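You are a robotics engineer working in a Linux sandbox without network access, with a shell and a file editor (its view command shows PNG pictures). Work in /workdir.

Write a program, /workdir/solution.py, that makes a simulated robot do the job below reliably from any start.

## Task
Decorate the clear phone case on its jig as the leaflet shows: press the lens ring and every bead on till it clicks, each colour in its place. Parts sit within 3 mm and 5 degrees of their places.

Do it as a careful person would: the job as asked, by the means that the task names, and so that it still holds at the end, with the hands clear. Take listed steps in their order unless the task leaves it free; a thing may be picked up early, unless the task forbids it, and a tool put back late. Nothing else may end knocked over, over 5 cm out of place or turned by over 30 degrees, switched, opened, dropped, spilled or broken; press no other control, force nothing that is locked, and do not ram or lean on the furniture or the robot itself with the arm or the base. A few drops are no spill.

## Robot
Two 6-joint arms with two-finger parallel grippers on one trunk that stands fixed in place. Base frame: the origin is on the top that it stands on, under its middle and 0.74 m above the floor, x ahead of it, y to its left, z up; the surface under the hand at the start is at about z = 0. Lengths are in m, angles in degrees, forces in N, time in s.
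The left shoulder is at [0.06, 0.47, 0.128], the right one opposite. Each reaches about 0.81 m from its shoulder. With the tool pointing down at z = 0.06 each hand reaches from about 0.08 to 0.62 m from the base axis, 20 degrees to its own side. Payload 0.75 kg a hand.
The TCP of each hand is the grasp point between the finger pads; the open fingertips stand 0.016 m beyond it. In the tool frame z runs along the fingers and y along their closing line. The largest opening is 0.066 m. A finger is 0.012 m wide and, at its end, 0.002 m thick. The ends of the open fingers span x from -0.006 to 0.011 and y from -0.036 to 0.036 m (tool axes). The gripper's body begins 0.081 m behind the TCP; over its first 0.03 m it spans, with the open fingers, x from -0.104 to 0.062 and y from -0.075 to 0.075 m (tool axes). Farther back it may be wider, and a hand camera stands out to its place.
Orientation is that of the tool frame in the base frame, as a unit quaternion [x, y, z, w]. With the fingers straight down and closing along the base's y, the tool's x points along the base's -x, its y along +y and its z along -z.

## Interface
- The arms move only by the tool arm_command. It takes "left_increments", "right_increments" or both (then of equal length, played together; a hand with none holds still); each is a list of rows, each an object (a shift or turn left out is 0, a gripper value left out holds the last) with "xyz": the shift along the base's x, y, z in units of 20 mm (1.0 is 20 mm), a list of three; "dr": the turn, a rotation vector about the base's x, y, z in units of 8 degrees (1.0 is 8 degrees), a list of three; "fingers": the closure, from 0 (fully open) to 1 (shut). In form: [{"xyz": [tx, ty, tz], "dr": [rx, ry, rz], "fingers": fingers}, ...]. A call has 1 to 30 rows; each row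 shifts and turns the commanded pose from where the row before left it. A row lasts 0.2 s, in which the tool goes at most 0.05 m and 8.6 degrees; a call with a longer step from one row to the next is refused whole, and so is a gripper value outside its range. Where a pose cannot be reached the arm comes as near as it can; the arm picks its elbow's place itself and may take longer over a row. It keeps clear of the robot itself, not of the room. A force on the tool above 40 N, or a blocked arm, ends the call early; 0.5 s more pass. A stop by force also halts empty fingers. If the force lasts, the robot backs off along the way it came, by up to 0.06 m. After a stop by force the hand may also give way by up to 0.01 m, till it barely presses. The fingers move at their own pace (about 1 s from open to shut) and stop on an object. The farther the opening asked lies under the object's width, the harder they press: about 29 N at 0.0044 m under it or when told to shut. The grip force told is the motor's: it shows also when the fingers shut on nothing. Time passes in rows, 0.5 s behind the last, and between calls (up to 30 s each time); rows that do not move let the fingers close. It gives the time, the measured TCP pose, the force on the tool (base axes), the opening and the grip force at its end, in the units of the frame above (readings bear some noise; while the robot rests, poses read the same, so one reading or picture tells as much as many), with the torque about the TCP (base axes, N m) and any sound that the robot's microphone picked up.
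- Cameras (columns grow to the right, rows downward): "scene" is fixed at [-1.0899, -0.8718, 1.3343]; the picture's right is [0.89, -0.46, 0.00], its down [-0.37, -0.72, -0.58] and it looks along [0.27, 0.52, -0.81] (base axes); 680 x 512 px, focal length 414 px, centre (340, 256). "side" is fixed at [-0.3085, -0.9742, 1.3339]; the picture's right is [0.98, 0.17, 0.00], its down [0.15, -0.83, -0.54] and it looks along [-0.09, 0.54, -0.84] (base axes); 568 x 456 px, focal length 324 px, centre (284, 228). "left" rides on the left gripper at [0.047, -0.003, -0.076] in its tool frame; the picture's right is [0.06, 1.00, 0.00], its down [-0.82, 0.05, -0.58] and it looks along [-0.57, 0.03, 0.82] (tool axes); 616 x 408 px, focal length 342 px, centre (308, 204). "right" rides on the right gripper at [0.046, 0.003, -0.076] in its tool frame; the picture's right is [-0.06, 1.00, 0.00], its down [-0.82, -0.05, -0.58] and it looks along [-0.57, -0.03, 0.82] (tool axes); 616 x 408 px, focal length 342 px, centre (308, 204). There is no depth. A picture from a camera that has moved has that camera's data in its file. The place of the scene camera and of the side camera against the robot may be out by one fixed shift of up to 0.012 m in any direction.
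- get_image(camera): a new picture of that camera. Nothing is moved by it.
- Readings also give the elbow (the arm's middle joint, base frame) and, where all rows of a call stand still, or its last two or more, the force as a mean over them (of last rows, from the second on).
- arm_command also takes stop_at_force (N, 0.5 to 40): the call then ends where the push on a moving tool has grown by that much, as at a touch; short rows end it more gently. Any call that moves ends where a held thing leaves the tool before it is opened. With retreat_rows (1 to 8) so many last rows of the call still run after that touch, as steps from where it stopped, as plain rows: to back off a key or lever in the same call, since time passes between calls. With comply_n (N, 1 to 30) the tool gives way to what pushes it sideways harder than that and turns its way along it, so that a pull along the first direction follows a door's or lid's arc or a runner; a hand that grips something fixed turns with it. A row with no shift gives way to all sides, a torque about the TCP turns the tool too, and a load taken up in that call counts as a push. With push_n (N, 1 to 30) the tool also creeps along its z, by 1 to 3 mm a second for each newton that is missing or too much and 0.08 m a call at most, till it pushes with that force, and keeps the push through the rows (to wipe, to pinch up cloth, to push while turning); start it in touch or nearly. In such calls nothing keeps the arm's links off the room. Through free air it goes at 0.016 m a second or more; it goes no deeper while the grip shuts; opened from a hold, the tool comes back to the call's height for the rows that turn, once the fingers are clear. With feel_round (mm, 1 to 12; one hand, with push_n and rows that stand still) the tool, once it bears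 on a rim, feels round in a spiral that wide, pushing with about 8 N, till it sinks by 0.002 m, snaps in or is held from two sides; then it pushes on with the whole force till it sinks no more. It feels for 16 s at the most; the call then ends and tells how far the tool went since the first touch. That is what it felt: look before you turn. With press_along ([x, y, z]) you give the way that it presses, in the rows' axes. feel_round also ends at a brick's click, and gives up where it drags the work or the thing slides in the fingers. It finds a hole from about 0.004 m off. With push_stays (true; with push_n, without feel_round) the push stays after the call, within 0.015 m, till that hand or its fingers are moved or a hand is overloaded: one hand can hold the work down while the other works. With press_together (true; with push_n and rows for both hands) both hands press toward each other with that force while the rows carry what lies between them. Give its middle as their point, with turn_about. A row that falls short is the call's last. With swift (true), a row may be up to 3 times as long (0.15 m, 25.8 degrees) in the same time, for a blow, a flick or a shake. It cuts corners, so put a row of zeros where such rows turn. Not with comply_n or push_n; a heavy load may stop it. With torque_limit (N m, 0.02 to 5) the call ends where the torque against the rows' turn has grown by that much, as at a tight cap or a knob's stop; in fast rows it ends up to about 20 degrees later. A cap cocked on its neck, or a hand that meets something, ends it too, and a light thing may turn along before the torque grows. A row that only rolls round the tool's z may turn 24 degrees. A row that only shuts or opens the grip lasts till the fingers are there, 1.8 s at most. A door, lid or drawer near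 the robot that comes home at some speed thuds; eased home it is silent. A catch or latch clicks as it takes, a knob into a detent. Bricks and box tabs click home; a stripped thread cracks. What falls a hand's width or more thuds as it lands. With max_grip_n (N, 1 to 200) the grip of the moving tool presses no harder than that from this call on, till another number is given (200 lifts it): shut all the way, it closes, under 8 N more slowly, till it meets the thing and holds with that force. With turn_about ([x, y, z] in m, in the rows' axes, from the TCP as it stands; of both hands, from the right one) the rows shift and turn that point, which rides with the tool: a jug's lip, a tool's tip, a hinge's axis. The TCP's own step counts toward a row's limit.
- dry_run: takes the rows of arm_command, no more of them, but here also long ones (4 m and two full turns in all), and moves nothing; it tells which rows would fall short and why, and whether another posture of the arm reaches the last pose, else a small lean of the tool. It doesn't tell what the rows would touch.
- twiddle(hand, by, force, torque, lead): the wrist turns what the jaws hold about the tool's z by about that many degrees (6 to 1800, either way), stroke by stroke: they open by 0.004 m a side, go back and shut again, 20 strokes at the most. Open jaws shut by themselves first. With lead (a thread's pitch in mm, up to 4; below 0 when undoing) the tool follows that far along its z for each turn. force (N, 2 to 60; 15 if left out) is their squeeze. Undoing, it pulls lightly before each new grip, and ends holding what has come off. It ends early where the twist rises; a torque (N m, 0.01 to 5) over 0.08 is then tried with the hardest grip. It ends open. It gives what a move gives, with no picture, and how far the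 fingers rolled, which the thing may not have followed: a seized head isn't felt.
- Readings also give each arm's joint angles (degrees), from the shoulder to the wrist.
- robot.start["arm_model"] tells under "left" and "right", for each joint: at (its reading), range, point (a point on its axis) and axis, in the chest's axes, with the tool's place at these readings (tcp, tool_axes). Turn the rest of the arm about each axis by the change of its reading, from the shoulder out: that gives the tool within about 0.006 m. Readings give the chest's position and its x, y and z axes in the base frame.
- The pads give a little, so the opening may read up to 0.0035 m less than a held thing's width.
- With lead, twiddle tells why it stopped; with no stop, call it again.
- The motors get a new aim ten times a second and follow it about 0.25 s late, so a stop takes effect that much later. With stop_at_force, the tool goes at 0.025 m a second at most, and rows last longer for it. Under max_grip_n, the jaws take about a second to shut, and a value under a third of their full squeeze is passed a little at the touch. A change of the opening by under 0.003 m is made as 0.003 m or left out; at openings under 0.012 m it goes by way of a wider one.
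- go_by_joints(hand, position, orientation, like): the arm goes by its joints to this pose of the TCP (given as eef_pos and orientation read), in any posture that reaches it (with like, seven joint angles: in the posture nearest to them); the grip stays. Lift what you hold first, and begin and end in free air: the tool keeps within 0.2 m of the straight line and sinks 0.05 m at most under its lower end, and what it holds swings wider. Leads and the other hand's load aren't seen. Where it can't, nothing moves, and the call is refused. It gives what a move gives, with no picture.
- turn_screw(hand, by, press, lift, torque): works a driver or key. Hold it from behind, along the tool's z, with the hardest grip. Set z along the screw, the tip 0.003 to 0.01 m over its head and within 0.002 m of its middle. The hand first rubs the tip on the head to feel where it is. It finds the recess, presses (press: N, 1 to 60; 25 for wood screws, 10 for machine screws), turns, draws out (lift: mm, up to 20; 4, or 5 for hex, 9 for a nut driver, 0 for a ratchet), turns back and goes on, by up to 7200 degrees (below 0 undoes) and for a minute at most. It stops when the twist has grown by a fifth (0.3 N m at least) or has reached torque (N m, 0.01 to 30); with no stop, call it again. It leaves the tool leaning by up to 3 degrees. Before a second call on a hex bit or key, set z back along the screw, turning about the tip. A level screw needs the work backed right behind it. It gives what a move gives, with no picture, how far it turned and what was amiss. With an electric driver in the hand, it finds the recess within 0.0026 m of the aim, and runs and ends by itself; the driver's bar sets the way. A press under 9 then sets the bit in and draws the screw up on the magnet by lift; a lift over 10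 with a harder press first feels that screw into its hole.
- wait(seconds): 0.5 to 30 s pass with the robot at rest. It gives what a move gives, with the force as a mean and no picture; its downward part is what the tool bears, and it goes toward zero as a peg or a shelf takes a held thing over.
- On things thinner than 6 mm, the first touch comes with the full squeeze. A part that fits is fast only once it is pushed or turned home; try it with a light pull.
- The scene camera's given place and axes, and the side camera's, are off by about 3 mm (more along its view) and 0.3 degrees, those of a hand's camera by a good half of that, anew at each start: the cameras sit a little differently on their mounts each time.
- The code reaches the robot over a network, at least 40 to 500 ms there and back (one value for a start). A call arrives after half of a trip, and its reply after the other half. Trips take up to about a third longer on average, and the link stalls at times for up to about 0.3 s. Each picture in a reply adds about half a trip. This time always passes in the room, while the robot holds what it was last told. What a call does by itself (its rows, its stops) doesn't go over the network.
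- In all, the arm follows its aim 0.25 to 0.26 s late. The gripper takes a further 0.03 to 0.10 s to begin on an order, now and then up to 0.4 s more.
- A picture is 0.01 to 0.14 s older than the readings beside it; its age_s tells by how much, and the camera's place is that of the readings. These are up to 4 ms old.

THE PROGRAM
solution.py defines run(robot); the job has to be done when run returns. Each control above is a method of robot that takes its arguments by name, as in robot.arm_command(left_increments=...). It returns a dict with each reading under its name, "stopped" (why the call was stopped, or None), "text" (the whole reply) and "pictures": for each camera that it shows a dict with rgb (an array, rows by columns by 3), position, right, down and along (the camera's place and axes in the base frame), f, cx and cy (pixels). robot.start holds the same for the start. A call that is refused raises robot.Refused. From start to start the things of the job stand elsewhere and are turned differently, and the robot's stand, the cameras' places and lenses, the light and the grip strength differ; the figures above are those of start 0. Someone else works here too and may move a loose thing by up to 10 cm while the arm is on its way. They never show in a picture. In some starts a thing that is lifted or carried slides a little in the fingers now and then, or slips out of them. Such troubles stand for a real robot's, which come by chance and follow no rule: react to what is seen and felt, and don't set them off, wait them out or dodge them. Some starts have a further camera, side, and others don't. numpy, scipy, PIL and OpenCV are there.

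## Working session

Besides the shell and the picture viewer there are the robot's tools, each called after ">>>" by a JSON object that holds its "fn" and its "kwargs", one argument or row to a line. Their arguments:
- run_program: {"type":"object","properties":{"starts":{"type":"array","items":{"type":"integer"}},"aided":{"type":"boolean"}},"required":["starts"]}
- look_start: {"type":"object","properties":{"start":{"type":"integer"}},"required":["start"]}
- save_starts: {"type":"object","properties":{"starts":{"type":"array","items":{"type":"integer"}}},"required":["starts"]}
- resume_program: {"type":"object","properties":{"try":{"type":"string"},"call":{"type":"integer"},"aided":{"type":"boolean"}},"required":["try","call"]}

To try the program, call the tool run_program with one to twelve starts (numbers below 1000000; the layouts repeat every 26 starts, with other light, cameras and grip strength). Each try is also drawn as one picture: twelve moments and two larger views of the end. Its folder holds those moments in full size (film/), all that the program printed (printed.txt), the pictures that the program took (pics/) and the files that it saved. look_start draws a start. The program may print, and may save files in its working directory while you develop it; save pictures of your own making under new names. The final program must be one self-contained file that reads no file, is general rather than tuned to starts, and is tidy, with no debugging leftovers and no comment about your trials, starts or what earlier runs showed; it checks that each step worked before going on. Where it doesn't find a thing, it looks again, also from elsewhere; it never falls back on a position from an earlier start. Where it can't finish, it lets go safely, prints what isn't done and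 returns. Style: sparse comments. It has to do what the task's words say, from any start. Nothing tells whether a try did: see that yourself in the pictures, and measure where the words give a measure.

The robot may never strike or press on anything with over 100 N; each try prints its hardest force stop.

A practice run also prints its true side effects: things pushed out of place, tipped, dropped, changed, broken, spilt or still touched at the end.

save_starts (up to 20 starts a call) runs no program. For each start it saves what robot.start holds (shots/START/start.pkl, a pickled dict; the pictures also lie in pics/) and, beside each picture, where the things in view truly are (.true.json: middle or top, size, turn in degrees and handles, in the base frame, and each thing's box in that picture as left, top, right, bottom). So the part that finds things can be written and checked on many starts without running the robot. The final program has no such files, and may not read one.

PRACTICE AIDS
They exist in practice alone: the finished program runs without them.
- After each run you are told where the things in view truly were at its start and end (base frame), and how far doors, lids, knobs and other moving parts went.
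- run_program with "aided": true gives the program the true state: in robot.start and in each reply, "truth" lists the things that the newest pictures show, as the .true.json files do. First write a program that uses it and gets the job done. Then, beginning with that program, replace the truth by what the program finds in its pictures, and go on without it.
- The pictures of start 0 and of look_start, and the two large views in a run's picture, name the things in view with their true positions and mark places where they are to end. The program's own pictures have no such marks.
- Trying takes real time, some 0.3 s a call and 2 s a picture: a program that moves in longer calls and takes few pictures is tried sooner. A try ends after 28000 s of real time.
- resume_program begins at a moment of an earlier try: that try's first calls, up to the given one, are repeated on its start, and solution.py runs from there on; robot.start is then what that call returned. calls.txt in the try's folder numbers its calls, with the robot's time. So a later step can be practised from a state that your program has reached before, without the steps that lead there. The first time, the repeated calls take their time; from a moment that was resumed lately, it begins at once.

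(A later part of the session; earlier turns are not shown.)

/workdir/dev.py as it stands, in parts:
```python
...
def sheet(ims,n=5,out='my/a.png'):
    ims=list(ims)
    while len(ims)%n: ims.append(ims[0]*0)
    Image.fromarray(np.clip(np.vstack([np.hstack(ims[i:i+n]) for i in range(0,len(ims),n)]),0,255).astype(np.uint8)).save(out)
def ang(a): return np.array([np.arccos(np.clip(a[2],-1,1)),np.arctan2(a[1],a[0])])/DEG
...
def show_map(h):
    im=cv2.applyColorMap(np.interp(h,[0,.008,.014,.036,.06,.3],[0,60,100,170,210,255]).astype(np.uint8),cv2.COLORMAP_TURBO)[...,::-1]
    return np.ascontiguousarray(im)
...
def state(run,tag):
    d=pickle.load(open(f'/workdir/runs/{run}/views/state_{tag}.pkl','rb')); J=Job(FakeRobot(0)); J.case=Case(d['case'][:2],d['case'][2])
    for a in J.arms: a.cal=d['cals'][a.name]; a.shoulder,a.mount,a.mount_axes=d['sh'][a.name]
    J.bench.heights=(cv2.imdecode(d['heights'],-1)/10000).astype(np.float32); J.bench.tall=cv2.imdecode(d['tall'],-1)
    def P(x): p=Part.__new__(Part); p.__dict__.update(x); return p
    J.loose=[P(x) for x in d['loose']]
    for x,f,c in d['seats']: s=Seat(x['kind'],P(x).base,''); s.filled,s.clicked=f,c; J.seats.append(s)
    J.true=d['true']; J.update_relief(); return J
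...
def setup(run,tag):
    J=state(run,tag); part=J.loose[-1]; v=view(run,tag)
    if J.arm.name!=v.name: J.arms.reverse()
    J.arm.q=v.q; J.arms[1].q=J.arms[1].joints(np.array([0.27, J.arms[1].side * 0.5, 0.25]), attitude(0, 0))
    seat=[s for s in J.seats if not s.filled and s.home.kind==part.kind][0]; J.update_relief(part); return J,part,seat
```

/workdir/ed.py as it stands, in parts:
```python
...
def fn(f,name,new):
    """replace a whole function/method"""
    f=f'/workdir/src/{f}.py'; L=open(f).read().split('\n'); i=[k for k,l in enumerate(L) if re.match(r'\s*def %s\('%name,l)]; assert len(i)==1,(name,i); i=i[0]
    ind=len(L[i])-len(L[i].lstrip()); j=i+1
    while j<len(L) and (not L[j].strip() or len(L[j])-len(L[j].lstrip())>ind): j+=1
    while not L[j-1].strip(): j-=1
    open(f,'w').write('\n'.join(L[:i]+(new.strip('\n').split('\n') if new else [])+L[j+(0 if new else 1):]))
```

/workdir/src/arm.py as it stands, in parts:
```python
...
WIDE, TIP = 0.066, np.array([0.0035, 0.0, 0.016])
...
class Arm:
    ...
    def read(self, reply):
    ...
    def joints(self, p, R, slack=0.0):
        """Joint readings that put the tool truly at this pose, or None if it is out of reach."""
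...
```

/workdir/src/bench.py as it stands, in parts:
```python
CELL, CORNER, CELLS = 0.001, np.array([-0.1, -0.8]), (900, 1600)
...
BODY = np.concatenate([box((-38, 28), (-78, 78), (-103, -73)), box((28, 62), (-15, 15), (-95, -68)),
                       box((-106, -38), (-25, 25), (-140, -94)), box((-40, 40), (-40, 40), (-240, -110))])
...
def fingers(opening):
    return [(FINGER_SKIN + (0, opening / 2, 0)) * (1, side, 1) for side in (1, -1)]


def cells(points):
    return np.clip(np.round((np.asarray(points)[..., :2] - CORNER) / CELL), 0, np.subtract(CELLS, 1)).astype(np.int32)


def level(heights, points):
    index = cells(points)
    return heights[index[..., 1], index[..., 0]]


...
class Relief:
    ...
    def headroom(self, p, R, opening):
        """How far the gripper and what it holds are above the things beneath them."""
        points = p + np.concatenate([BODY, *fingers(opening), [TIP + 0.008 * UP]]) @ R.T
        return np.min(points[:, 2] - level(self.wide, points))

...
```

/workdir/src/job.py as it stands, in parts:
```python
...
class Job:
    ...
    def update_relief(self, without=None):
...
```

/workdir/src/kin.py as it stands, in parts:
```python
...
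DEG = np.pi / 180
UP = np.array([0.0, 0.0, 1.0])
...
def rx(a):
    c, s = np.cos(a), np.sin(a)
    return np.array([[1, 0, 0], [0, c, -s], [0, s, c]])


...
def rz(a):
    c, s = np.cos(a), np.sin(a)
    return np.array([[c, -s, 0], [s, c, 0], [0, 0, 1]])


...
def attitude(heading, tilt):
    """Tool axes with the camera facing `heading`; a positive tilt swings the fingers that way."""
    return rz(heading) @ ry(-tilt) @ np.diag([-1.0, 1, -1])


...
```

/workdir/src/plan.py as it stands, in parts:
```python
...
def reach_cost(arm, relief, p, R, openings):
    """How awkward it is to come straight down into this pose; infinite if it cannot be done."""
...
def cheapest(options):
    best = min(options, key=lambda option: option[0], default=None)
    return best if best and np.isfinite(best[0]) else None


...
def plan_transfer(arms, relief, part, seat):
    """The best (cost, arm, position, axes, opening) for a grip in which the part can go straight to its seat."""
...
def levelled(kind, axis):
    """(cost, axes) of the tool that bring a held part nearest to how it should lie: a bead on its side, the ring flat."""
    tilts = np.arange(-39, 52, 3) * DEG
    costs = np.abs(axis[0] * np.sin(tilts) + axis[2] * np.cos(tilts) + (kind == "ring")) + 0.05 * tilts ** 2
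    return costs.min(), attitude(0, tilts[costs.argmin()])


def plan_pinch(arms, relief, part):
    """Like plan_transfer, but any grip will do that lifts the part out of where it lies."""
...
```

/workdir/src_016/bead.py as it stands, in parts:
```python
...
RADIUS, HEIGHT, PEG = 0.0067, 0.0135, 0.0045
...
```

```bash
cd /workdir && cat src/plan.py
```

```text
# Angles between the fingers and a part's axis that a grip may have.
PITCHES = (-50, -45, -40, -24, -12, 0, 12, 24, 36, 48, 54, 60, 66)


class Part:
    """A bead or the ring; `blur` is how far off its place may be, `axis` points from underside to top."""

    def __init__(self, kind, centre, blur=0.0, axis=UP):
        self.kind, self.centre, self.blur, self.axis = kind, centre, blur, axis
        self.misses, self.laid_out = 0, False
        self.radius, self.height = (RING[1], RING_HEIGHT) if kind == "ring" else (RADIUS, HEIGHT)

    @property
    def base(self):
        return self.centre - self.axis * self.height / 2

    def put(self, base, axis):
        self.centre, self.axis = base + axis * self.height / 2, axis
        return self

    def moved(self, p, R):
        return Part(self.kind, p + R @ self.centre, axis=R @ self.axis)

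    def seen_from(self, p, R):
        return self.moved(-R.T @ p, R.T)

    def solid(self):
        profile = [(0, self.radius), (self.height, self.radius)] if self.kind == "ring" else sum(PROFILES, [])
        return lathe(profile, self.base, self.axis)

    def draw(self, heights, margin):
        cell, reach = cells(self.centre), 25
        window = heights[max(cell[1] - reach, 0):cell[1] + reach, max(cell[0] - reach, 0):cell[0] + reach]
        y, x = np.indices(window.shape) - np.minimum(cell[::-1], reach)[:, None, None]
        r = np.maximum(np.hypot(x, y) * CELL - margin, 0) / self.radius
        top = self.solid()[:, 2].max() if self.kind == "ring" else self.centre[2] + RADIUS * np.sqrt(np.abs(1 - r ** 2))
        np.maximum(window, np.where(r <= 1, top, 0), out=window, casting="unsafe")


class Seat:
    def __init__(self, kind, base, name):
        self.home, self.name, self.presses = Part(kind, base).put(base, UP), name, 0
        self.filled = self.clicked = self.tried = False


def reach_cost(arm, relief, p, R, openings):
    """How awkward it is to come straight down into this pose; infinite if it cannot be done."""
    q = arm.joints(p, R)
    room = 0 if q is None or arm.joints(p + 0.06 * UP, R) is None else relief.room(p, R, openings)
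    if not room or relief.headroom(p, R, max(openings)) < -0.038:
        return np.inf
    limits = np.minimum(q - LOWER, HIGHER - q) / (np.array([10, 10, 20, 30, 15, 10]) * DEG)
    failures = sum(np.linalg.norm(p - p0) < 0.012 and np.linalg.norm(R - R0) < 0.5 for p0, R0 in arm.failed)
    return 0.003 / room + 2 * np.sum(np.maximum(1 - limits, 0) ** 2) + 0.15 * abs(q[3]) + 4 * failures


def cheapest(options):
    best = min(options, key=lambda option: option[0], default=None)
    return best if best and np.isfinite(best[0]) else None


def plan_way(arm, relief, goal, openings):
    """Joint angles to pass through so that the gripper gets to the goal clear of everything."""
    stops = [arm.q, goal]
    for q in stops[:2]:
        p, R = arm.pose(q)
        stops += [arm.joints(p + rise * UP, R, 3 * DEG) for rise in (0.025, 0.05, 0.1)]
        stops += [np.r_[q[0], np.multiply(posture, DEG), q[5]] for posture in ((3, 105, 0, 72), (-20, 115, 0, 85))]
    stops = np.array([q for q in stops if q is not None])
    lengths = np.linalg.norm((stops[:, None] - stops) * (3, 3, 3, 1, 1, 1), axis=2) + 0.05

    @functools.cache
    def free(a, b):
        path = [stops[a]] + arm.between(stops[a], stops[b], 0.018)
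        gaps = np.array([min(relief.headroom(*arm.pose(q), opening) for opening in openings) for q in path])
        return np.all(gaps > (0.014 if a else np.minimum(0.014, np.maximum.accumulate(gaps) - 0.002)))

    while True:
        before, route = dijkstra(lengths, indices=0, return_predecessors=True)[1], [1]
        while route[0] > 0:
            route.insert(0, before[route[0]])
        if route[0] < 0:
            return None
        blocked = next((leg for leg in zip(route, route[1:]) if not free(*leg)), None)
        if not blocked:
            return stops[route]
        lengths[blocked] = 0


def seating(arm, relief, held, seat):
    """The best (cost, position, axes) of the tool for setting what it holds upright into the seat."""
    options, width = [], 2 * held.radius
    for heading in np.arange(0, 360, 15) * DEG:
        R = rz(heading) @ frame(held.axis).T
        p = seat.home.base - R @ held.base
        options.append((reach_cost(arm, relief, p + 0.001 * UP, R, (width, width + 0.002)), p, R))
    return cheapest(options)


def grasps(part):
    """Side grips that leave the underside free, as (cost, position, axes, kind of grip)."""
    for spin in np.arange(0, 360, 15) * DEG:
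        axes = frame(part.axis) @ rz(spin)
        if abs(axes[2, 1]) > 0.2:
            continue
        for pitch, rise in itertools.product(PITCHES, (0.0015, 0.003, 0.0045)[:2 + (part.kind == "ring")]):
            R, sine = axes @ attitude(0, pitch * DEG), np.sin(pitch * DEG)
            if R[2, 2] < -0.58:
                beyond = np.clip(0.006 * sine, -0.0022, 0.0022)
                tip = part.base + axes @ (beyond, 0, rise + 0.0045 * abs(sine))
                cost = abs(sine) + 0.5 * (pitch < 0) + 600 * rise + 4 * abs(axes[2, 1]) + R[2, 2]
                yield cost, tip - R @ TIP, R, (pitch, rise)


def plan_transfer(arms, relief, part, seat):
    """The best (cost, arm, position, axes, opening) for a grip in which the part can go straight to its seat."""
    options, width = [], 2 * part.radius
    for rank, arm in enumerate(arms):
        seatings = {}
        for cost, p, R, grip in grasps(part):
            for gap in (0.011, 0.006):
                picking = reach_cost(arm, relief, p, R, (width, width + gap)) + 0.012 / gap
                if np.isfinite(picking) and grip not in seatings:
                    seatings[grip] = seating(arm, relief, part.seen_from(p, R), seat)
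                if seatings.get(grip):
                    options.append((cost + picking + seatings[grip][0] + 0.5 * rank, arm, p, R, width + gap))
    return cheapest(options)


def levelled(kind, axis):
    """(cost, axes) of the tool that bring a held part nearest to how it should lie: a bead on its side, the ring flat."""
    tilts = np.arange(-39, 52, 3) * DEG
    costs = np.abs(axis[0] * np.sin(tilts) + axis[2] * np.cos(tilts) + (kind == "ring")) + 0.05 * tilts ** 2
    return costs.min(), attitude(0, tilts[costs.argmin()])


def plan_pinch(arms, relief, part):
    """Like plan_transfer, but any grip will do that lifts the part out of where it lies."""
    options, solid = [], part.solid()
    for offset in (0, 0.002, -0.002, 0.004, -0.004):
        for heading, tilt in itertools.product(range(0, 360, 10), (0, 15, -15, 30, -30)):
            R = attitude(heading * DEG, tilt * DEG)
            local = solid @ R
            a, b = (local[np.abs(local[:, 1] - end(local[:, 1])) < 0.0003].mean(axis=0) for end in (min, max))
            width, skew = b[1] - a[1], np.linalg.norm((b - a)[::2])
            cost = 300 * skew + 200 * width + abs(tilt) / 30 + 1e5 * offset ** 2 + 3 * levelled(part.kind, part.axis @ R)[0]
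            for (rank, arm), depth, gap in itertools.product(enumerate(arms), (0.004, 0.002), (0.01, 0.005)):
                p = R @ (np.r_[(a + b)[:2] / 2 + (offset, 0), max(a[2], b[2]) + depth] - TIP)
                picking = reach_cost(arm, relief, p, R, (width, width + gap)) + 0.006 / depth + 0.012 / gap
                options.append((cost + picking + 0.5 * rank, arm, p, R, width + gap))
        if min(option[0] for option in options) < 9:
            break
    return cheapest(options)


def plan_rest(arms, relief, held, seat):
    """A pose that lays the held part level on a bare spot, if possible so that it can go on to its seat."""
    arm, width, R = arms[0], 2 * held.radius, levelled(held.kind, held.axis)[1]
    lying = held.moved(0, R)
    lowest = min(lying.solid()[:, 2].min() - 0.0005, np.min(FINGER_SKIN @ R[2]) - 0.001)
    room = cv2.distanceTransform((relief.heights == 0).astype(np.uint8), cv2.DIST_L2, 3) * CELL
    spots = np.array([(x, y * arm.side, 0) for x in np.arange(0.14, 0.42, 0.03) for y in np.arange(-0.06, 0.46, 0.03)])
    spots, options = spots[level(room, spots) > held.radius + 0.015], []
    for taker in arms:
        costs = (np.abs(np.linalg.norm(spots - taker.shoulder, axis=1) - 0.36) - 3 * np.minimum(level(room, spots), 0.06)
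                 + 3 * np.maximum(np.linalg.norm(spots - arm.shoulder, axis=1) - 0.5, 0))
        for spot in spots[np.argsort(costs)[:6]]:
            for turn in map(rz, np.arange(0, 360, 30) * DEG):
                p = spot - turn @ np.r_[lying.centre[:2], lowest]
                cost = reach_cost(arm, relief, p + 0.001 * UP, turn @ R, (width + 0.015,))
                if np.isfinite(cost):
                    onward = plan_transfer([taker], relief, held.moved(p, turn @ R), seat)
                    options.append((0.3 * cost + (onward[0] if onward else 30), p, turn @ R))
            if any(option[0] < 5.5 for option in options):
                return cheapest(options)
    return cheapest(options)


def plan_press(arms, relief, seat):
    """How to bear on a seated part with the fingertips: (cost, arm, point of the tool, its goal, axes, opening)."""
    options, home = [], seat.home
    for (rank, arm), heading, tilt in itertools.product(enumerate(arms), range(0, 360, 15), (0, 8, 16, 24)):
        R = attitude(heading * DEG, tilt * DEG)
        if home.kind == "ring":
            point, goal, opening = TIP + (0.005 * (tilt > 0), 0, 0), home.base + home.height * UP, sum(RING) - 0.0015
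        else:
            point, goal, opening = TIP, home.centre - 0.006 * R[:, 2], 0.005
        cost = reach_cost(arm, relief, goal - R @ point, R, (opening,)) + tilt / 12 + 0.7 * rank
        options.append((cost, arm, point, goal, R, opening))
    return cheapest(options)
```

```bash
cd /workdir && cat src/bench.py && cat src/debug.py && cat dev.py && cat build.sh
```

```text
CELL, CORNER, CELLS = 0.001, np.array([-0.1, -0.8]), (900, 1600)
# A finger in sections along the tool's z: z, least x, greatest x, inner y, outer y.
FINGER = np.array([(-60, -30, 30, 8, 30), (-40, -24, 21, 5.5, 26), (-20, -16, 15, 3.5, 17),
                   (0, -8, 11, 1.5, 7.5), (16, -1.5, 8.5, 0, 1.5)]) / 1000


def box(*spans):
    return np.stack(np.meshgrid(*(np.linspace(a, b, 2 + (b - a) // 16) for a, b in spans)), -1).reshape(-1, 3) / 1000


BODY = np.concatenate([box((-38, 28), (-78, 78), (-103, -73)), box((28, 62), (-15, 15), (-95, -68)),
                       box((-106, -38), (-25, 25), (-140, -94)), box((-40, 40), (-40, 40), (-240, -110))])
FINGER_SKIN = np.array([(x, y, z) for z in np.r_[-60:-10:5, -10:17:2] / 1000
                        for x0, x1, y0, y1 in [[np.interp(z, FINGER[:, 0], column) for column in FINGER.T[1:]]]
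                        for x in np.linspace(x0, x1, 6) for y in np.linspace(y0, y1, 3)])


def fingers(opening):
    return [(FINGER_SKIN + (0, opening / 2, 0)) * (1, side, 1) for side in (1, -1)]


def cells(points):
    return np.clip(np.round((np.asarray(points)[..., :2] - CORNER) / CELL), 0, np.subtract(CELLS, 1)).astype(np.int32)


def level(heights, points):
    index = cells(points)
    return heights[index[..., 1], index[..., 0]]


def disc(size):
    return cv2.getStructuringElement(cv2.MORPH_ELLIPSE, (size, size))


class Relief:
    """Heights of all that stands on the bench, for telling whether the gripper fits somewhere."""

    def __init__(self, heights):
        self.heights, self.wide = heights, cv2.dilate(heights, np.ones((19, 19)))
        self.grown = {gap * CELL: cv2.dilate(heights, disc(2 * gap + 1)) for gap in (5, 3, 2, 1)}

    def headroom(self, p, R, opening):
        """How far the gripper and what it holds are above the things beneath them."""
        points = p + np.concatenate([BODY, *fingers(opening), [TIP + 0.008 * UP]]) @ R.T
        return np.min(points[:, 2] - level(self.wide, points))

    def hover(self, p, R, opening, least):
        """The lowest place above this pose where the gripper is clear of everything."""
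        return p + UP * np.clip(0.022 - self.headroom(p, R, opening), least, 0.06)

    def room(self, p, R, openings):
        """How far the fingers stay from things beside them; 0 if the gripper does not fit."""
        body = p + BODY @ R.T
        if np.min(body[:, 2] - level(self.wide, body)) < 0.004:
            return 0
        points = p + np.concatenate([finger for opening in openings for finger in fingers(opening)]) @ R.T
        return next((gap for gap, grown in self.grown.items() if np.min(points[:, 2] - level(grown, points)) > 0), 0)

    def hides(self, point, way):
        line = point + np.arange(0.012, 0.08, 0.003)[:, None] * way
        return np.min(line[:, 2] - level(self.heights, line)) < 0.007


def white_balance(views):
    pixels = np.concatenate([view.rgb[::4, ::4].reshape(-1, 3) for view in views])
    top, low = pixels.max(axis=1), pixels.min(axis=1)
    pale = pixels[(top > 150) & (top < 245) & (low > 0.76 * top) & (pixels[:, 1] < 1.1 * pixels[:, 0])]
    return np.median(pale[:, 1:2] / pale, axis=0) if len(pale) > 200 else np.ones(3)


def unhidden(view):
    """The pixels that the fingers leave free."""
    mask, (p, R) = np.ones(view.rgb.shape[:2], np.uint8), view.tool
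    for finger in fingers(view.width):
        pixels = np.clip(view.project(p + finger @ R.T), -3000, 3000).astype(np.int32)
        cv2.fillConvexPoly(mask, cv2.convexHull(pixels), 0)
    return mask


def blur(view, point):
    """How far off a place may be that was reckoned from this view alone."""
    way = view.eye - point
    return 0.007 * np.linalg.norm(way) + 0.005 * np.hypot(way[0], way[1]) / way[2]


def overhead(view, image, z):
    """The image laid out on the bench's grid, as if all of it were at this height."""
    lens = np.array([[view.f, 0, view.centre[0]], [0, view.f, view.centre[1]], [0, 0, 1]])
    plane = np.c_[(CELL, 0, 0), (0, CELL, 0), np.r_[CORNER, z] - view.eye]
    return cv2.warpPerspective(image, lens @ view.axes.T @ plane, CELLS, flags=cv2.WARP_INVERSE_MAP | cv2.INTER_LINEAR)


def evidence(view):
    """Votes for and against something solid at the heights of a board's wood and of its white sheet."""
    r, g, b = cv2.split(cv2.GaussianBlur(view.rgb, (0, 0), 0.8) + 5)
    rows, columns = np.indices(r.shape)
    steep = view.rays(np.stack([columns, rows], -1))[:, 2].reshape(r.shape) < -0.42
    gaudy = cv2.dilate(sum(colour_masks(view).values()), disc(7))
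    valid = steep & (unhidden(view) > 0) & (g > 40) & (gaudy == 0)
    top = valid & (g > 1.16 * r) & (g > 0.97 * b)
    wood = valid & ~top & (r > 1.16 * b) & (r > 1.03 * g)
    white = valid & ~top & ~wood & (g > 85) & (b < 1.25 * r) & (r < 1.3 * b)
    return np.array([overhead(view, solid - np.float32(2.5) * free, z)
                     for z, solid, free in ((WOOD, wood | white, top), (SHEET, white, top | wood))])


def tidy(mask, gap, least):
    mask = cv2.morphologyEx(mask.astype(np.uint8), cv2.MORPH_OPEN, disc(5))
    return cv2.morphologyEx(cv2.morphologyEx(mask, cv2.MORPH_CLOSE, disc(gap)), cv2.MORPH_OPEN, disc(least))


def draw_slabs(heights, mask, z):
    """Draw the mask's patches at this height, the board-sized ones as the rectangles that fit them."""
    count, labels, stats, _ = cv2.connectedComponentsWithStats(mask)
    for i in range(1, count):
        if not 10000 < stats[i, cv2.CC_STAT_AREA] < 36000:
            heights[labels == i] = z
            continue
        points = np.argwhere(labels == i)[:, ::-1] + np.random.default_rng(0).uniform(-0.5, 0.5, (stats[i, 4], 2))
        options = []
        for yaw in np.arange(0, 90, 0.5) * DEG:
            turned = np.round(points @ rz(yaw)[:2, :2]).astype(int) + 2000
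            counts = [np.bincount(column) for column in turned.T]
            options.append((sum(np.sum(np.diff(c, append=0) ** 2) for c in counts), yaw, counts))
        _, yaw, counts = max(options, key=lambda option: option[0])
        (x0, x1), (y0, y1) = (np.flatnonzero(c > 0.45 * c.max())[[0, -1]] - 2000 for c in counts)
        corners = np.array([(x0, y0), (x1, y0), (x1, y1), (x0, y1)]) @ rz(yaw)[:2, :2].T
        cv2.fillConvexPoly(heights, np.round(corners).astype(np.int32), z)


class Bench:
    """A height map carved from pictures: where the green top or bare wood is seen, the space above it is free."""

    def __init__(self, shoulders):
        self.shoulders = shoulders
        self.votes = np.zeros((2, *CELLS[::-1]), np.float32)
        # Until the bench has been seen, keep well above it and away from its back.
        x = CORNER[0] + CELL * np.arange(CELLS[0], dtype=np.float32)
        self.heights = np.tile(np.clip((x - 0.45) * 1.7, 0.04, 0.28).astype(np.float32), (CELLS[1], 1))
        self.draw_robot()

    def draw_robot(self):
        mast = [((0, 0), 60, 0.14), ((-0.07, 0), 70, 1.0)]
        for centre, radius, top in mast + [(shoulder, 125, 0.14) for shoulder in self.shoulders]:
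            cv2.circle(self.heights, cells(centre).tolist(), radius, top, -1)

    def note(self, views):
        self.votes = np.clip(self.votes, -0.9, 0.9) + sum(map(evidence, views))

    def outdated(self, view):
        """Whether the view shows bare bench where the map has a board."""
        bare = (evidence(view)[0] < -2) & (self.heights > 0) & (self.heights < JIG - 0.001) & (self.tall == 0)
        return cv2.erode(bare.astype(np.uint8), disc(5)).sum() > 80

    def rebuild(self, case):
        heights, off_jig = np.zeros(CELLS[::-1], np.float32), np.ones(CELLS[::-1], np.uint8)
        case.draw(off_jig, (0, 0), (0.1, 0.065), 0)
        solid, white = self.votes > 0
        upper = tidy(off_jig & white, 21, 25) | tidy(off_jig & (self.votes[1] >= 0), 3, 41)
        count, labels, stats, _ = cv2.connectedComponentsWithStats(upper)
        area = stats[:, cv2.CC_STAT_AREA]
        sheet = (area < 26000) & (np.bincount(labels[white], minlength=count) > 0.7 * area)
        tall, behind = upper & (~sheet & (area > 2500))[labels], np.zeros_like(upper)
        case.draw(behind, (0.32, 0), (0.2, 0.5), 1)
        tall |= tidy(behind & solid, 9, 25)
        self.tall = cv2.morphologyEx(tall, cv2.MORPH_CLOSE, np.ones((61, 61)))
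        draw_slabs(heights, tidy(off_jig & solid & (self.tall == 0), 9, 25), WOOD)
        draw_slabs(heights, upper & sheet[labels] & (self.tall == 0), SHEET)
        slope = SHEET + 1.8 * CELL * cv2.distanceTransform(self.tall, cv2.DIST_L2, 3)
        heights = np.where(self.tall, np.minimum(slope, 0.12), heights)
        # The leaflet leans back from its foot, and its sides are sheer.
        far = cells(case.world((0.1, 0), 0))[0]
        depth = np.cumsum(np.maximum.accumulate(self.tall[:, far:], axis=1), axis=1)
        heights[:, far:] = np.where(depth, np.minimum(SHEET + 1.6 * CELL * depth, 0.28), heights[:, far:])
        for centre, half, z in JIG_PARTS:
            case.draw(heights, centre, half, z)
        self.heights = heights
        self.draw_robot()

    def hit(self, view, pixel, above):
        """Where a thing seen at this pixel lies if it is so far above what bears it; None on leaflet or cloth."""
        for z in (PLATE, JIG, SHEET, WOOD, 0):
            point = view.ground(pixel, z + above)[0]
            if level(self.heights, point) > z - 0.001:
                return None if level(self.tall, point) else point


import pickle,time,traceback,os
np.set_printoptions(suppress=True,linewidth=200,precision=1)
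D=dict(t0=time.time(),clock=0,calls=0,truth=[],n=0,job=None,case=None)
def log(*a): print('%4d %4.0f %4.0f'%(D['calls'],D['clock'],time.time()-D['t0']),*a,file=D['log'],flush=True)
def ang(a): return np.array([np.arccos(np.clip(a[2],-1,1)),np.arctan2(a[1],a[0])])/DEG
def true_of(part):
    J=D['job']; best=None
    for t in D['truth']:
        if (t['name']=='lens ring' if part.kind=='ring' else t['name']==part.kind+' bead') and D['case']:
            c=J.case.world(np.array(t['centre'][:2])-D['case'][:2],t['centre'][2]); e=(part.base+.0045*part.axis-c)*1000
            if best is None or np.linalg.norm(e)<np.linalg.norm(best[0]): best=(e,t['tilt'])
    return '' if best is None else 'err %s tilt %s'%best
class Spy:
    def __init__(s,r): s.r=r; s.start=r.start; s.Refused=r.Refused
    def note(s,r):
        D['calls']+=1; D['clock']=r.get('clock',D['clock'])
        for t in r.get('truth') or []:
            if t['name']=='bead phone case': D['case']=t['centre']
        odd=[l for l in r.get('text','').split('\n') if 'heard' in l or 'reach' in l]
        if r.get('stopped') or odd: log('   !',r.get('stopped'),odd)
        return r
    def arm_command(s,**k): r=s.note(s.r.arm_command(**k)); D.setdefault('F',[]).append(np.linalg.norm(r[list(k)[0][:-11]+'_wrist_force'])); return r
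    def get_image(s,**k): r=s.note(s.r.get_image(**k)); D['truth']=r.get('truth') or []; return r
def hook(owner,name,after=None,before=None):
    f=getattr(owner,name) if owner else globals()[name]
    def g(*a,**k):
        if before: before(*a,**k)
        try: r=f(*a,**k)
        except Trouble as e:
            if not hasattr(e,'seen'): e.seen=1; log('   TROUBLE',name,e,D.get('fit'),'v%d'%D['n'],D.get('tr') and '%.2f %s'%D['tr'][-1][:2])
            raise
        if after: after(r,*a,**k)
        return r
    if owner: setattr(owner,name,g)
    else: globals()[name]=g
def saveview(v,arm):
    D['n']+=1; v.n=D['n']
    pickle.dump(dict(raw=cv2.imencode('.png',v.raw)[1],balance=arm.balance,eye=v.eye,axes=v.axes,f=v.f,centre=v.centre,tool=v.tool,width=v.width,name=arm.name,truth=D['truth'],q=v.q),open('views/%d.pkl'%v.n,'wb'))
def rel(p): J=D['job']; return (p-J.case.world((0,0),0))@rz(J.case.place[2])*1000
def att(R): return 'att %s'%np.array([np.arctan2(-R[0,1],R[1,1])/DEG,np.arcsin(-R[2,0])/DEG])
def state(J,tag):
    pickle.dump(dict(case=J.case.place,true=D['case'],cals={a.name:a.cal for a in J.arms},sh={a.name:(a.shoulder,a.mount,a.mount_axes) for a in J.arms},heights=cv2.imencode('.png',np.round(J.bench.heights*10000).astype(np.uint16))[1],tall=cv2.imencode('.png',J.bench.tall)[1],loose=[p.__dict__ for p in J.loose],seats=[(s.home.__dict__,s.filled,s.clicked) for s in J.seats]),open('views/state_%s.pkl'%tag,'wb'))
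hook(Arm,'look',saveview)
hook(Case,'calibrate',lambda r,c,arm,s,l:D.update(err=r))
hook(Job,'calibrate',lambda r,J,l:log('cal',J.arm.name,np.array(D['err']),J.arm.cal[:6]/DEG,J.arm.cal[6:9]*1000))
hook(Job,'prepare',lambda r,J:(log('prepared',''.join(s.home.kind[0] for s in J.seats),' '.join(p.kind[:2]+str(rel(p.centre).astype(int)) for p in J.loose)),state(J,'0')))
hook(Job,'fill',before=lambda J,s,*a:log('==',s.name))
hook(None,'fit_bead',lambda r,c,v,p:D.update(fit=D.get('fit','')+' v%d:%.2f/%.0f'%(v[-1].n,r[2],ang(r[1])[0])))
hook(None,'fit_ring',lambda r,v,p:D.update(fit=D.get('fit','')+' v%d:%.2f/%.0f'%(v[-1].n,r[2],ang(r[1])[0])))
hook(None,'track_part',lambda r,v,k,b,*a:D.setdefault('tr',[]).append((r[2],(r[0]-b)*1000,ang(r[1])[0])))
hook(Job,'inspect',lambda r,J,p:(log(' inspect',J.arm.name,rel(p.centre),ang(p.axis),D['fit'],true_of(p)),state(J,D['n'])),lambda J,p:D.update(fit=''))
hook(Job,'search',lambda r,J,k:D['n']>D['n0'] and log(' search v%d-%d'%(D['n0']+1,D['n']),[rel(p.centre).astype(int).tolist() for p in J.loose if p.kind==k]),lambda J,k:D.update(n0=D['n']))
hook(None,'plan_pinch',lambda r,*a:log(' PINCH',r and round(r[0],1)))
hook(None,'plan_transfer',lambda r,*a:D.update(cost=r and round(r[0],1)))
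hook(Job,'pick',lambda r,J,*a:log('  held',J.held.base*1000,ang(-J.held.axis),'w',J.arm.width,'v%d %.2f %s'%(D['n'],*D['tr'][-1][:2])),lambda J,part,arm,p,R,o:log(' pick',arm.name,att(R),round(o*1000),'cost',D.get('cost'),np.round(arm.joints(p,R)/DEG)))
hook(Job,'check_grip',lambda r,J:log('  grip v%d'%D['n'],J.held.base*1000,ang(-J.held.axis),[round(t[0],2) for t in D['tr']],att(J.arm.pose()[1]),true_of(J.held.moved(*J.arm.pose()))),lambda J:D.update(tr=[]))
hook(Arm,'settle',lambda r,a,g,R,pt,*x:log('   settle',D['calls']-D['c0'],a.error(g,R,pt)[:3]*-1000,'%.1f'%(np.linalg.norm(a.error(g,R,pt)[3:])/DEG)),lambda *a:D.update(c0=D['calls']))
hook(Arm,'wiggle',lambda r,a,g,pt,rad:log('   wiggle',rad,(a.at(pt)-g)*1000-[0,0,1.5],a.width))
hook(Arm,'press',lambda r,a,pt,f,lim:log('   press',((0,)+f)[D['calls']-D['c0']-1],'F%.0f'%D['F'][-2],'fr %.2f'%(a.friction[1]/DEG),rel(a.at(pt))),lambda *a:D.update(c0=D['calls']))
hook(Job,'sits',lambda r,J,s,v:(len(v)>1 or r) and log('  sits',s.name,r,'v%d %.2f %s %.0f'%(D['n'],*D['tr'][-1])))
hook(Job,'lay_down',lambda r,J,s:log(' laid',rel(J.loose[-1].centre),ang(J.loose[-1].axis)))
hook(Bench,'outdated',lambda r,b,v:r and log('  OUTDATED False v%d'%v.n))
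for n in ('insert','fetch','press_home','recover','check','travel'): hook(Job,n)
_run=run
def run(robot):
    os.makedirs('views',exist_ok=True); D['log']=open('log.txt','w'); spy=Spy(robot); spy.note(robot.start); D['calls']=0
    hook(Job,'__init__',lambda r,J,*a:D.update(job=J))
    if LIMIT: hook(Job,'prepare',lambda r,J:J.seats.__delitem__(slice(LIMIT,None)))
    try: _run(spy)
    except Exception: log(traceback.format_exc())
    pickle.dump(D['truth'],open('views/truth_end.pkl','wb'))
    log('END',''.join('+' if s.clicked else '-' for s in D['job'].seats))
for f in ('kin','arm','case','bead','bench','plan','job'): exec(open(f'/workdir/src/{f}.py').read())
import pickle,time
from PIL import Image
np.set_printoptions(suppress=True,linewidth=200,precision=2)
def mk(d):
    v=View.__new__(View); v.__dict__.update(d); return v
def crop(v,c,pts=None,r=30,size=300,more=None):
    u=np.round(v.project(np.array(c))).astype(int); k=size/(2*r)
    big=cv2.copyMakeBorder(v.rgb,400,400,400,400,cv2.BORDER_CONSTANT); u=np.clip(u,-200,[800,600])
    im=cv2.resize(big[400+u[1]-r:400+u[1]+r,400+u[0]-r:400+u[0]+r],(size,size),interpolation=cv2.INTER_CUBIC)
    for P,col in ((pts,(255,0,255)),(more,(255,255,255))):
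        if P is not None:
            for p in ((v.project(P)-u+r+.5)*k-.5): cv2.circle(im,(int(round(p[0])),int(round(p[1]))),1,col,-1)
    return im[::-1,::-1]
def sheet(ims,n=5,out='my/a.png'):
    ims=list(ims)
    while len(ims)%n: ims.append(ims[0]*0)
    Image.fromarray(np.clip(np.vstack([np.hstack(ims[i:i+n]) for i in range(0,len(ims),n)]),0,255).astype(np.uint8)).save(out)
def ang(a): return np.array([np.arccos(np.clip(a[2],-1,1)),np.arctan2(a[1],a[0])])/DEG
import glob
def load(n,pre='01[34]'):
    S=pickle.load(open(glob.glob(f'/workdir/runs/{pre}_start{n}/log.pkl')[-1],'rb'))
    case=Case(S['case'][:2],S['case'][2]); c=[t for t in S['truth'].values() if t['name']=='bead phone case'][0]['centre']
    S['to']=lambda p: case.world(np.array(p[:2])-c[:2],p[2]); S['C']=case
    for k in ('cal','survey','find'): S[k]=[mk(d) for d in S[k]]
    for nm in ('left','right'):
        vs=[v for k in ('cal','survey','find') for v in S[k] if v.name==nm]
        for v in vs: v.rgb=v.rgb.astype(np.float32)
        g=white_balance([v for v in S['cal'] if v.name==nm]).astype(np.float32); S['gain'+nm]=g
        for v in vs: v.rgb=np.minimum(v.rgb*g,255*g.min())
    S['part']=[(t,[mk(d) for d in ds]) for t,ds in S['part']]
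    for t,vs in S['part']:
        for v in vs: g=S['gain'+v.name]; v.rgb=np.minimum(v.rgb*g,255*g.min())
    return S
SETS=(12,14,15,18,23,17,20,7)

def show_map(h):
    im=cv2.applyColorMap(np.interp(h,[0,.008,.014,.036,.06,.3],[0,60,100,170,210,255]).astype(np.uint8),cv2.COLORMAP_TURBO)[...,::-1]
    return np.ascontiguousarray(im)
def upright(im,k=.5): return cv2.resize(np.ascontiguousarray(im.transpose(1,0,2)[::-1,::-1]),None,fx=k,fy=k,interpolation=cv2.INTER_AREA)
class FakeRobot:
    def __init__(s,n): s.start=pickle.load(open(f'/workdir/shots/{n}/start.pkl','rb'))
PATTERN=[dict(p='purple',y='yellow',g='green',r='red',b='blue')[c] for c in 'pygrgybygrgyyrg']
def att(R): return np.array([np.arctan2(-R[0,1],R[1,1])/DEG,np.arcsin(-R[2,0])/DEG]).round()
def view(run,n):
    d=pickle.load(open(f'/workdir/runs/{run}/views/{n}.pkl','rb')); v=mk(d); v.raw=cv2.imdecode(v.raw,1); v.rgb=np.minimum(v.raw*v.balance,255*v.balance.min()).astype(np.float32); return v
def state(run,tag):
    d=pickle.load(open(f'/workdir/runs/{run}/views/state_{tag}.pkl','rb')); J=Job(FakeRobot(0)); J.case=Case(d['case'][:2],d['case'][2])
    for a in J.arms: a.cal=d['cals'][a.name]; a.shoulder,a.mount,a.mount_axes=d['sh'][a.name]
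    J.bench.heights=(cv2.imdecode(d['heights'],-1)/10000).astype(np.float32); J.bench.tall=cv2.imdecode(d['tall'],-1)
    def P(x): p=Part.__new__(Part); p.__dict__.update(x); return p
    J.loose=[P(x) for x in d['loose']]
    for x,f,c in d['seats']: s=Seat(x['kind'],P(x).base,''); s.filled,s.clicked=f,c; J.seats.append(s)
    J.true=d['true']; J.update_relief(); return J
def views(run,ns,cols=3,k=.7): sheet([cv2.putText(cv2.resize(view(run,n).raw[::-1,::-1].copy(),None,fx=k,fy=k,interpolation=cv2.INTER_AREA),str(n),(5,20),0,.7,(255,0,255),2) for n in ns],cols)
def overlay(v,h,k=1):
    im=cv2.resize(v.raw,None,fx=k,fy=k,interpolation=cv2.INTER_CUBIC)
    for z,col in ((WOOD,(0,255,255)),(SHEET,(255,0,255))):
        for c in cv2.findContours((h>z-.001).astype(np.uint8),cv2.RETR_LIST,cv2.CHAIN_APPROX_NONE)[0]:
            P=np.c_[c[::4,0]*CELL+CORNER,np.full(len(c[::4]),z)]
            for u in (v.project(P)+.5)*k-.5:
                if abs(u).max()<3000: cv2.circle(im,(int(round(u[0])),int(round(u[1]))),1,col,-1)
    return im[::-1,::-1]
def worst(J,p,R,o):
    P=np.concatenate([BODY,*fingers(o),[TIP+0.008*UP]]); pts=p+P@R.T; d=pts[:,2]-level(J.relief.wide,pts); i=d.argmin(); return round(d[i]*1000),(pts[i]*1000).astype(int),(P[i]*1000).astype(int)
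def setup(run,tag):
    J=state(run,tag); part=J.loose[-1]; v=view(run,tag)
    if J.arm.name!=v.name: J.arms.reverse()
    J.arm.q=v.q; J.arms[1].q=J.arms[1].joints(np.array([0.27, J.arms[1].side * 0.5, 0.25]), attitude(0, 0))
    seat=[s for s in J.seats if not s.filled and s.home.kind==part.kind][0]; J.update_relief(part); return J,part,seat
#!/bin/sh
# build.sh final | build.sh <limit>  (debug build; 0 = all seats)
cd /workdir
cat src/kin.py src/arm.py src/case.py src/bead.py src/bench.py src/plan.py src/job.py > solution.py
if [ "$1" != final ]; then cat src/debug.py >> solution.py; echo "LIMIT=${1:-0}" >> solution.py; fi
python3 -c "exec(open('solution.py').read())"
```

```bash
cd /workdir && grep -n "pop" runs/022_start5/log.txt | head; grep -c . runs/022_start5/log.txt; grep -l "heard: pop" runs/*/log.txt; cat summ.py
```

```text
141: 329  729  775    ! None ['heard: pop']
349
runs/022_start5/log.txt
import sys,glob,re
for d in sorted(glob.glob(f'/workdir/runs/{sys.argv[1]}*')):
    L=open(d+'/log.txt').read().split('\n'); c=lambda k:sum(k in l for l in L)
    print('#',d.split('/')[-1],L[-2][:70],'| pinch',c('PINCH'),'picks',c(' pick '),'wiggles',c('wiggle'),'presses',c('   press'))
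    seen={}
    for l in L:
        if 'TROUBLE' in l or 'Error' in l or ('!' in l and "None ['heard: snap']" not in l) or 'False' in l or ' search' in l:
            k=re.sub(r'[\d.\- ]+','',l[15:])[:40]; seen[k]=seen.get(k,0)+1
            if seen[k]<=2: print(re.sub(' +',' ',l)[:int(sys.argv[2]) if len(sys.argv)>2 else 150])
    more={k:n for k,n in seen.items() if n>2}
    if more: print('   ',more)
```

```bash
cd /workdir && sed -n 128,150p runs/022_start5/log.txt | cut -c1-220; sed -n 326,333p runs/022_start5/calls.txt | cut -c1-600; grep -h "   press" runs/022*/log.txt | awk '{print $5,$6}' | tr '\n' ';'
```

```text
 299  663  684    wiggle 0.0012 [ 0.4 -0.6  1.6] 0.0127
 300  665  689    ! None ['heard: snap']
 301  666  691    press 8 F16 fr 0.94 [  6.6 -25.5  36.6]
 303  670  697 == blue bead 7 from the lens end
 309  686  711  inspect right [-118.7 -231.6    6.9] [90.  81.5]  v82:0.92/88 v83:0.73/89 err [-1.   0.2 -0.1] tilt 90
 309  686  711  pick right att [ 81.5 -30. ] 19 cost 5.2 [ 65.  24. 105.  -4.  81. -13.]
 313  695  717    settle 0 [0.1 0.7 1.4] 0.2
 314  696  718    settle 1 [-0.3  0.4  0.7] 0.2
 316  700  722   held [ 9.2 -0.  17.3] [60. -0.] w 0.0125 v84 0.79 [ 0.4 -0.   0.1]
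 318  706  729   grip v85 [ 9.   0.1 17.2] [58.9  1. ] [0.51, 0.5, 0.52, 0.09, 0.52] att [-14.9  60.3] err [-1.   0.4  0.5] tilt 2
 323  713  738    settle 4 [ 0.7  0.2 -0.1] 0.3
 324  718  746    wiggle 0.0012 [0.  0.2 1.6] 0.0125
 328  728  772    ! None ['heard: snap']
 329  729  775    ! None ['heard: pop']
 329  729  775    press 21 F28 fr 0.91 [-5.  0. 36.]
 331  733  781 == yellow bead 8 from the lens end
 337  746  793  inspect right [  50.2 -125.9   14.9] [105.7  -4.8]  v86:0.82/116 v87:0.81/105 v88:0.70/106 err [-0.  -0.8  0.5] tilt 106
 337  746  795  PINCH 9.2
 337  746  795  pick right att [-0. -0.] 24 cost None [47. 34. 79.  4. 68. 47.]
 342  759  804    settle 1 [0.8 0.1 0.3] 0.2
 344  761  806    settle 2 [ 0.1 -0.1 -0.2] 0.4
 346  766  810   held [10.7  0.   9.9] [105.7   0. ] w 0.0127 v89 0.81 [-0.5  0.1  0. ]
 349  774  821    settle 1 [-0.3  0.3  0.3] 0.1
326 722.6 s arm_command
327 725.0 s arm_command
328 727.5 s arm_command
329 728.7 s arm_command
330 730.5 s arm_command
331 732.7 s arm_command
332 736.8 s arm_command
333 737.1 s get_image
21 F24;18 F27;21 F35;13 F19;13 F20;21 F36;12 F23;8 F14;17 F21;8 F14;13 F27;13 F25;17 F35;18 F21;13 F19;8 F10;17 F20;17 F24;8 F16;17 F21;21 F28;12 F20;8 F16;8 F16;21 F33;23 F21;13 F21;8 F17;21 F32;12 F23;13 F22;13 F24;8 F20;21 F31;12 F18;8 F16;21 F29;12 F18;13 F18;8 F15;8 F16;17 F16;13 F18;13 F18;8 F19;8 F17;8 F16;21 F28;8 F11;13 F24;13 F26;17 F22;8 F17;8 F19;8 F20;8 F18;13 F17;21 F30;27 F21;18 F16;8 F16;17 F27;8 F18;13 F20;13 F21;13 F16;8 F12;8 F18;13 F26;13 F17;8 F10;13 F18;13 F21;8 F22;17 F21;
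```

```bash
cd /workdir && cat > z3.py <<'E'
exec(open('dev.py').read())
J,part,seat=setup('022_start5',97)
print(part.centre,part.axis,J.arm.name)
import collections
C=collections.Counter()
solid=part.solid()
for heading, tilt in itertools.product(range(0, 360, 10), (0, 15, -15, 30, -30,45,-45)):
    R = attitude(heading * DEG, tilt * DEG)
    local = solid @ R
    a, b = (local[np.abs(local[:, 1] - end(local[:, 1])) < 0.0003].mean(axis=0) for end in (min, max))
    width, skew = b[1] - a[1], np.linalg.norm((b - a)[::2])
    for depth in (0.002,0.0005):
        p = R @ (np.r_[(a + b)[:2] / 2 , max(a[2], b[2]) + depth] - TIP)
        arm=J.arm; rl=J.relief
        body = p + BODY @ R.T
        pts = p + np.concatenate([f for o in (width,width+.005) for f in fingers(o)]) @ R.T
        key=(depth,'reach' if arm.joints(p,R) is not None and arm.joints(p+.06*UP,R) is not None else '-', 'body' if np.min(body[:, 2] - level(rl.wide, body)) > 0.004 else '-', 'fing' if np.min(pts[:,2]-level(rl.grown[CELL],pts))>0 else '-', 'head' if rl.headroom(p,R,width+.005)>-.038 else '-')
        C[key]+=1
        if key[1:]==('reach','body','fing','-') or '-' not in key: print(heading,tilt,depth,key,rl.headroom(p,R,width+.005),skew,width)
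print(C)
c=cells(part.centre); h=J.relief.heights[c[1]-80:c[1]+80,c[0]-80:c[0]+80]
im=show_map(h); cv2.circle(im,(80,80),7,(255,255,255),1)
Image.fromarray(cv2.resize(np.ascontiguousarray(im.transpose(1,0,2)[::-1,::-1]),None,fx=3,fy=3,interpolation=0)).save('my/a.png')
E
python3 z3.py; grep -n "PINCH None" -B2 -A3 runs/022_start5/log.txt | cut -c1-200 | head -30
```

```text
[0.45 0.11 0.01] [-1.   -0.05 -0.  ] left
Counter({(0.002, 'reach', '-', '-', '-'): 71, (0.0005, 'reach', '-', '-', '-'): 71, (0.002, 'reach', '-', '-', 'head'): 71, (0.0005, 'reach', '-', '-', 'head'): 67, (0.002, '-', '-', '-', '-'): 48, (0.0005, '-', '-', '-', '-'): 46, (0.0005, 'reach', 'body', '-', 'head'): 45, (0.002, 'reach', 'body', '-', 'head'): 42, (0.0005, '-', '-', '-', 'head'): 15, (0.002, '-', '-', '-', 'head'): 13, (0.002, '-', 'body', '-', 'head'): 7, (0.0005, '-', 'body', '-', 'head'): 6, (0.0005, '-', '-', 'fing', '-'): 2})
165- 379  840  890    TROUBLE travel there is no free way for the arm  v94:0.92/89 v95:0.77/90 v95 0.46 [ 0.7 -0.5  3. ]
166- 384  856  903  inspect left [103.2  92.6   6.7] [  90.  -176.9]  v96:0.88/87 v97:0.64/92 err [ 0.4 -0.3 -0.3] tilt 90
167: 384  856  904  PINCH None
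168- 384  856  904    TROUBLE fetch the fingers cannot get at the part  v96:0.88/87 v97:0.64/92 v97 0.32 [-0.5 -0.1  2.8]
169- 388  865  912  inspect left [ 59.8 193.9  14.8] [ 90.  118.2]  v98:0.92/90 v99:0.73/95 err [-0.1 -0.  -0.2] tilt 90
170- 388  865  912  PINCH 8.9
--
198- 446  995 1061 == green bead 11 from the lens end
199- 452 1007 1073  inspect left [103.   92.4   6.7] [  90.  -174.9]  v109:0.64/90 v110:0.47/93 v111:0.51/92 err [ 0.3 -0.3 -0.3] tilt 90
200: 452 1007 1074  PINCH None
201- 452 1007 1074    TROUBLE fetch the fingers cannot get at the part  v109:0.64/90 v110:0.47/93 v111:0.51/92 v111 0.25 [ 0.7 -0.1  3.8]
202- 457 1025 1088  inspect right [-53.1 -76.3   6.7] [ 90.  -32.2]  v112:0.91/91 v113:0.73/90 err [-1.  -0.1 -0.3] tilt 90
203- 457 1025 1088  pick right att [-32.2 -30. ] 19 cost 6.2 [48. 35. 85. 36. 70. 66.]
```

View /workdir/my/a.png

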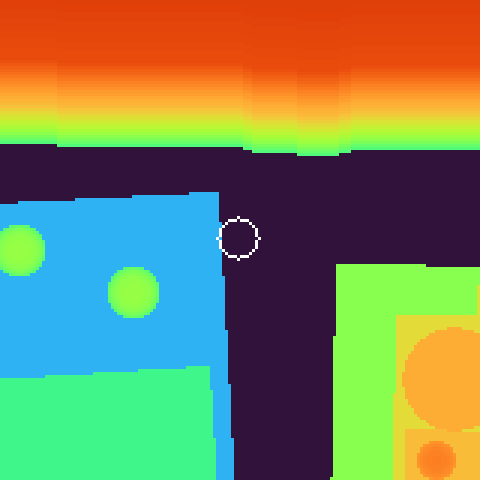

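```bash
cd /workdir && cat > e.py <<'E'
from ed import *
fn('plan','plan_pinch','''def plan_pinch(arms, relief, part):
    """Like plan_transfer, but any grip will do that lifts the part out of where it lies."""
    options, solid = [], part.solid()
    for roll, offset in itertools.product((0, 20, -20), (0, 0.002, -0.002, 0.004, -0.004)):
        for heading, tilt in itertools.product(range(0, 360, 10), (0, 15, -15, 30, -30)):
            R = attitude(heading * DEG, tilt * DEG) @ rx(roll * DEG)
            local = solid @ R
            a, b = (local[np.abs(local[:, 1] - end(local[:, 1])) < 0.0003].mean(axis=0) for end in (np.min, np.max))
            width, skew = b[1] - a[1], np.linalg.norm((b - a)[::2])
            cost = (300 * skew + 200 * width + (abs(tilt) + abs(roll)) / 30 + 1e5 * offset ** 2
                    + 3 * levelled(part.kind, part.axis @ R)[0])
            for (rank, arm), depth, gap in itertools.product(enumerate(arms), (0.004, 0.002), (0.01, 0.005)):
                p = R @ (np.r_[(a + b)[:2] / 2 + (offset, 0), max(a[2], b[2]) + depth] - TIP)
                picking = reach_cost(arm, relief, p, R, (width, width + gap)) + 0.006 / depth + 0.012 / gap
                options.append((cost + picking + 0.5 * rank, arm, p, R, width + gap))
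        if min(option[0] for option in options) < 9:
            break
    return cheapest(options)
''')
E
cat ed.py; python3 e.py; cat > mc.py <<'E'
exec(open('dev.py').read())
import sys,multiprocessing as mp
def one(args):
    run,seed=args
    J=state(run,'0'); rng=np.random.default_rng(seed)
    for a in J.arms: a.q=a.joints(np.array([0.27, a.side * 0.5, 0.25]), attitude(0, 0))
    H=J.bench.heights
    yy,xx=np.mgrid[-7:8,-7:8]; rr=np.hypot(xx,yy)*CELL; cap=np.where(rr<RADIUS,np.sqrt(np.abs(RADIUS**2-rr**2)),-1)
    def restz(c,H):
        i=cells(c); return (H[i[1]-7:i[1]+8,i[0]-7:i[0]+8]+cap).max()
    while True:
        part=J.loose[rng.integers(len(J.loose))]
        if part.kind=='ring': continue
        J.update_relief(part); H=J.relief.heights
        c=part.centre+rz(rng.uniform(0,7))[:,0]*rng.uniform(0.03,0.1); z=restz(c,H)
        if z<0.022 and abs(z-RADIUS-level(H,c))<1e-4: break
    d=rz(rng.uniform(0,7))[:,0]*CELL
    for k in range(60):
        z1=restz(c+d,H)
        if z1>z+1e-4: break
        c,z=c+d,z1
    if abs(z-RADIUS-level(H,c))>1e-4: return None
    part.centre=np.r_[c[:2],z]; part.axis=rz(rng.normal()*.3)@np.cross(d,UP)/CELL*rng.choice([-1,1])
    seat=[s for s in J.seats if s.home.kind==part.kind][0]
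    t=plan_transfer(J.arms,J.relief,part,seat); p=None
    if not t or t[0]>7: p=plan_pinch(J.arms,J.relief,part)
    return run,seed,k,(part.centre*1000).round(),ang(part.axis).round(),t and round(t[0],1),p and round(p[0],1),p and round(np.arcsin(p[3][2,1])/DEG)
if __name__=='__main__':
    runs=[d.split('/')[-1] for d in glob.glob('runs/022*')]
    R=[r for r in mp.Pool().map(one,[(r,s) for r in runs for s in range(60)]) if r]
    print(len(R),'hug',sum(r[2]<59 for r in R),'no direct',sum(not r[5] for r in R),'none',sum(not r[5] and not r[6] for r in R),'rolled',sum(bool(r[7]) for r in R))
    for r in R:
        if not r[5] and (not r[6] or r[6]>12): print(r)
E
nproc; time python3 mc.py
```

```text
import re
def sub(f,a,b):
    f=f'/workdir/src/{f}.py'; s=open(f).read(); assert s.count(a)==1,(f,a,s.count(a)); open(f,'w').write(s.replace(a,b))
def fn(f,name,new):
    """replace a whole function/method"""
    f=f'/workdir/src/{f}.py'; L=open(f).read().split('\n'); i=[k for k,l in enumerate(L) if re.match(r'\s*def %s\('%name,l)]; assert len(i)==1,(name,i); i=i[0]
    ind=len(L[i])-len(L[i].lstrip()); j=i+1
    while j<len(L) and (not L[j].strip() or len(L[j])-len(L[j].lstrip())>ind): j+=1
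    while not L[j-1].strip(): j-=1
    open(f,'w').write('\n'.join(L[:i]+(new.strip('\n').split('\n') if new else [])+L[j+(0 if new else 1):]))
2
229 hug 78 no direct 126 none 7 rolled 6
('022_start3', 8, 39, array([492., 233.,   7.]), array([90.,  7.]), None, None, None)
('022_start3', 16, 36, array([ 374., -107.,    7.]), array([90., 81.]), None, np.float64(13.5), 17)
('022_start3', 40, 59, array([553., 271.,   7.]), array([90., 93.]), None, None, None)
('022_start12', 10, 55, array([503., 314.,   7.]), array([ 90., -34.]), None, None, None)
('022_start5', 19, 10, array([369., 272.,   7.]), array([90., 34.]), None, None, None)
('022_start5', 43, 13, array([472., 151.,   7.]), array([  90., -148.]), None, None, None)
('022_start6', 19, 55, array([403., 136.,  15.]), array([ 90., 126.]), None, np.float64(12.9), 0)
('022_start6', 22, 55, array([ 361., -337.,    7.]), array([ 90., -81.]), None, np.float64(12.8), 20)
('022_start6', 28, 40, array([ 498., -340.,    7.]), array([ 90., -72.]), None, None, None)
('022_start6', 48, 47, array([ 199., -432.,    7.]), array([90., 11.]), None, None, None)
real	2m17.566s
user	4m27.385s
sys	0m3.559s
```

```bash
cd /workdir && cat > z4.py <<'E'
exec(open('dev.py').read())
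ims=[]
for run,c in [('3',(492,233)),('3',(553,271)),('12',(503,314)),('5',(369,272)),('5',(472,151)),('6',(498,-340)),('6',(199,-432))]:
    J=state('022_start'+run,'0'); c=cells(np.array(c)/1000); h=J.relief.heights[c[1]-80:c[1]+80,c[0]-80:c[0]+80]
    im=show_map(h); cv2.circle(im,(80,80),7,(255,255,255),1)
    ims.append(cv2.resize(np.ascontiguousarray(im.transpose(1,0,2)[::-1,::-1]),None,fx=1.5,fy=1.5,interpolation=0))
sheet(ims,4)
E
python3 z4.py
```

```text
(no output)
```

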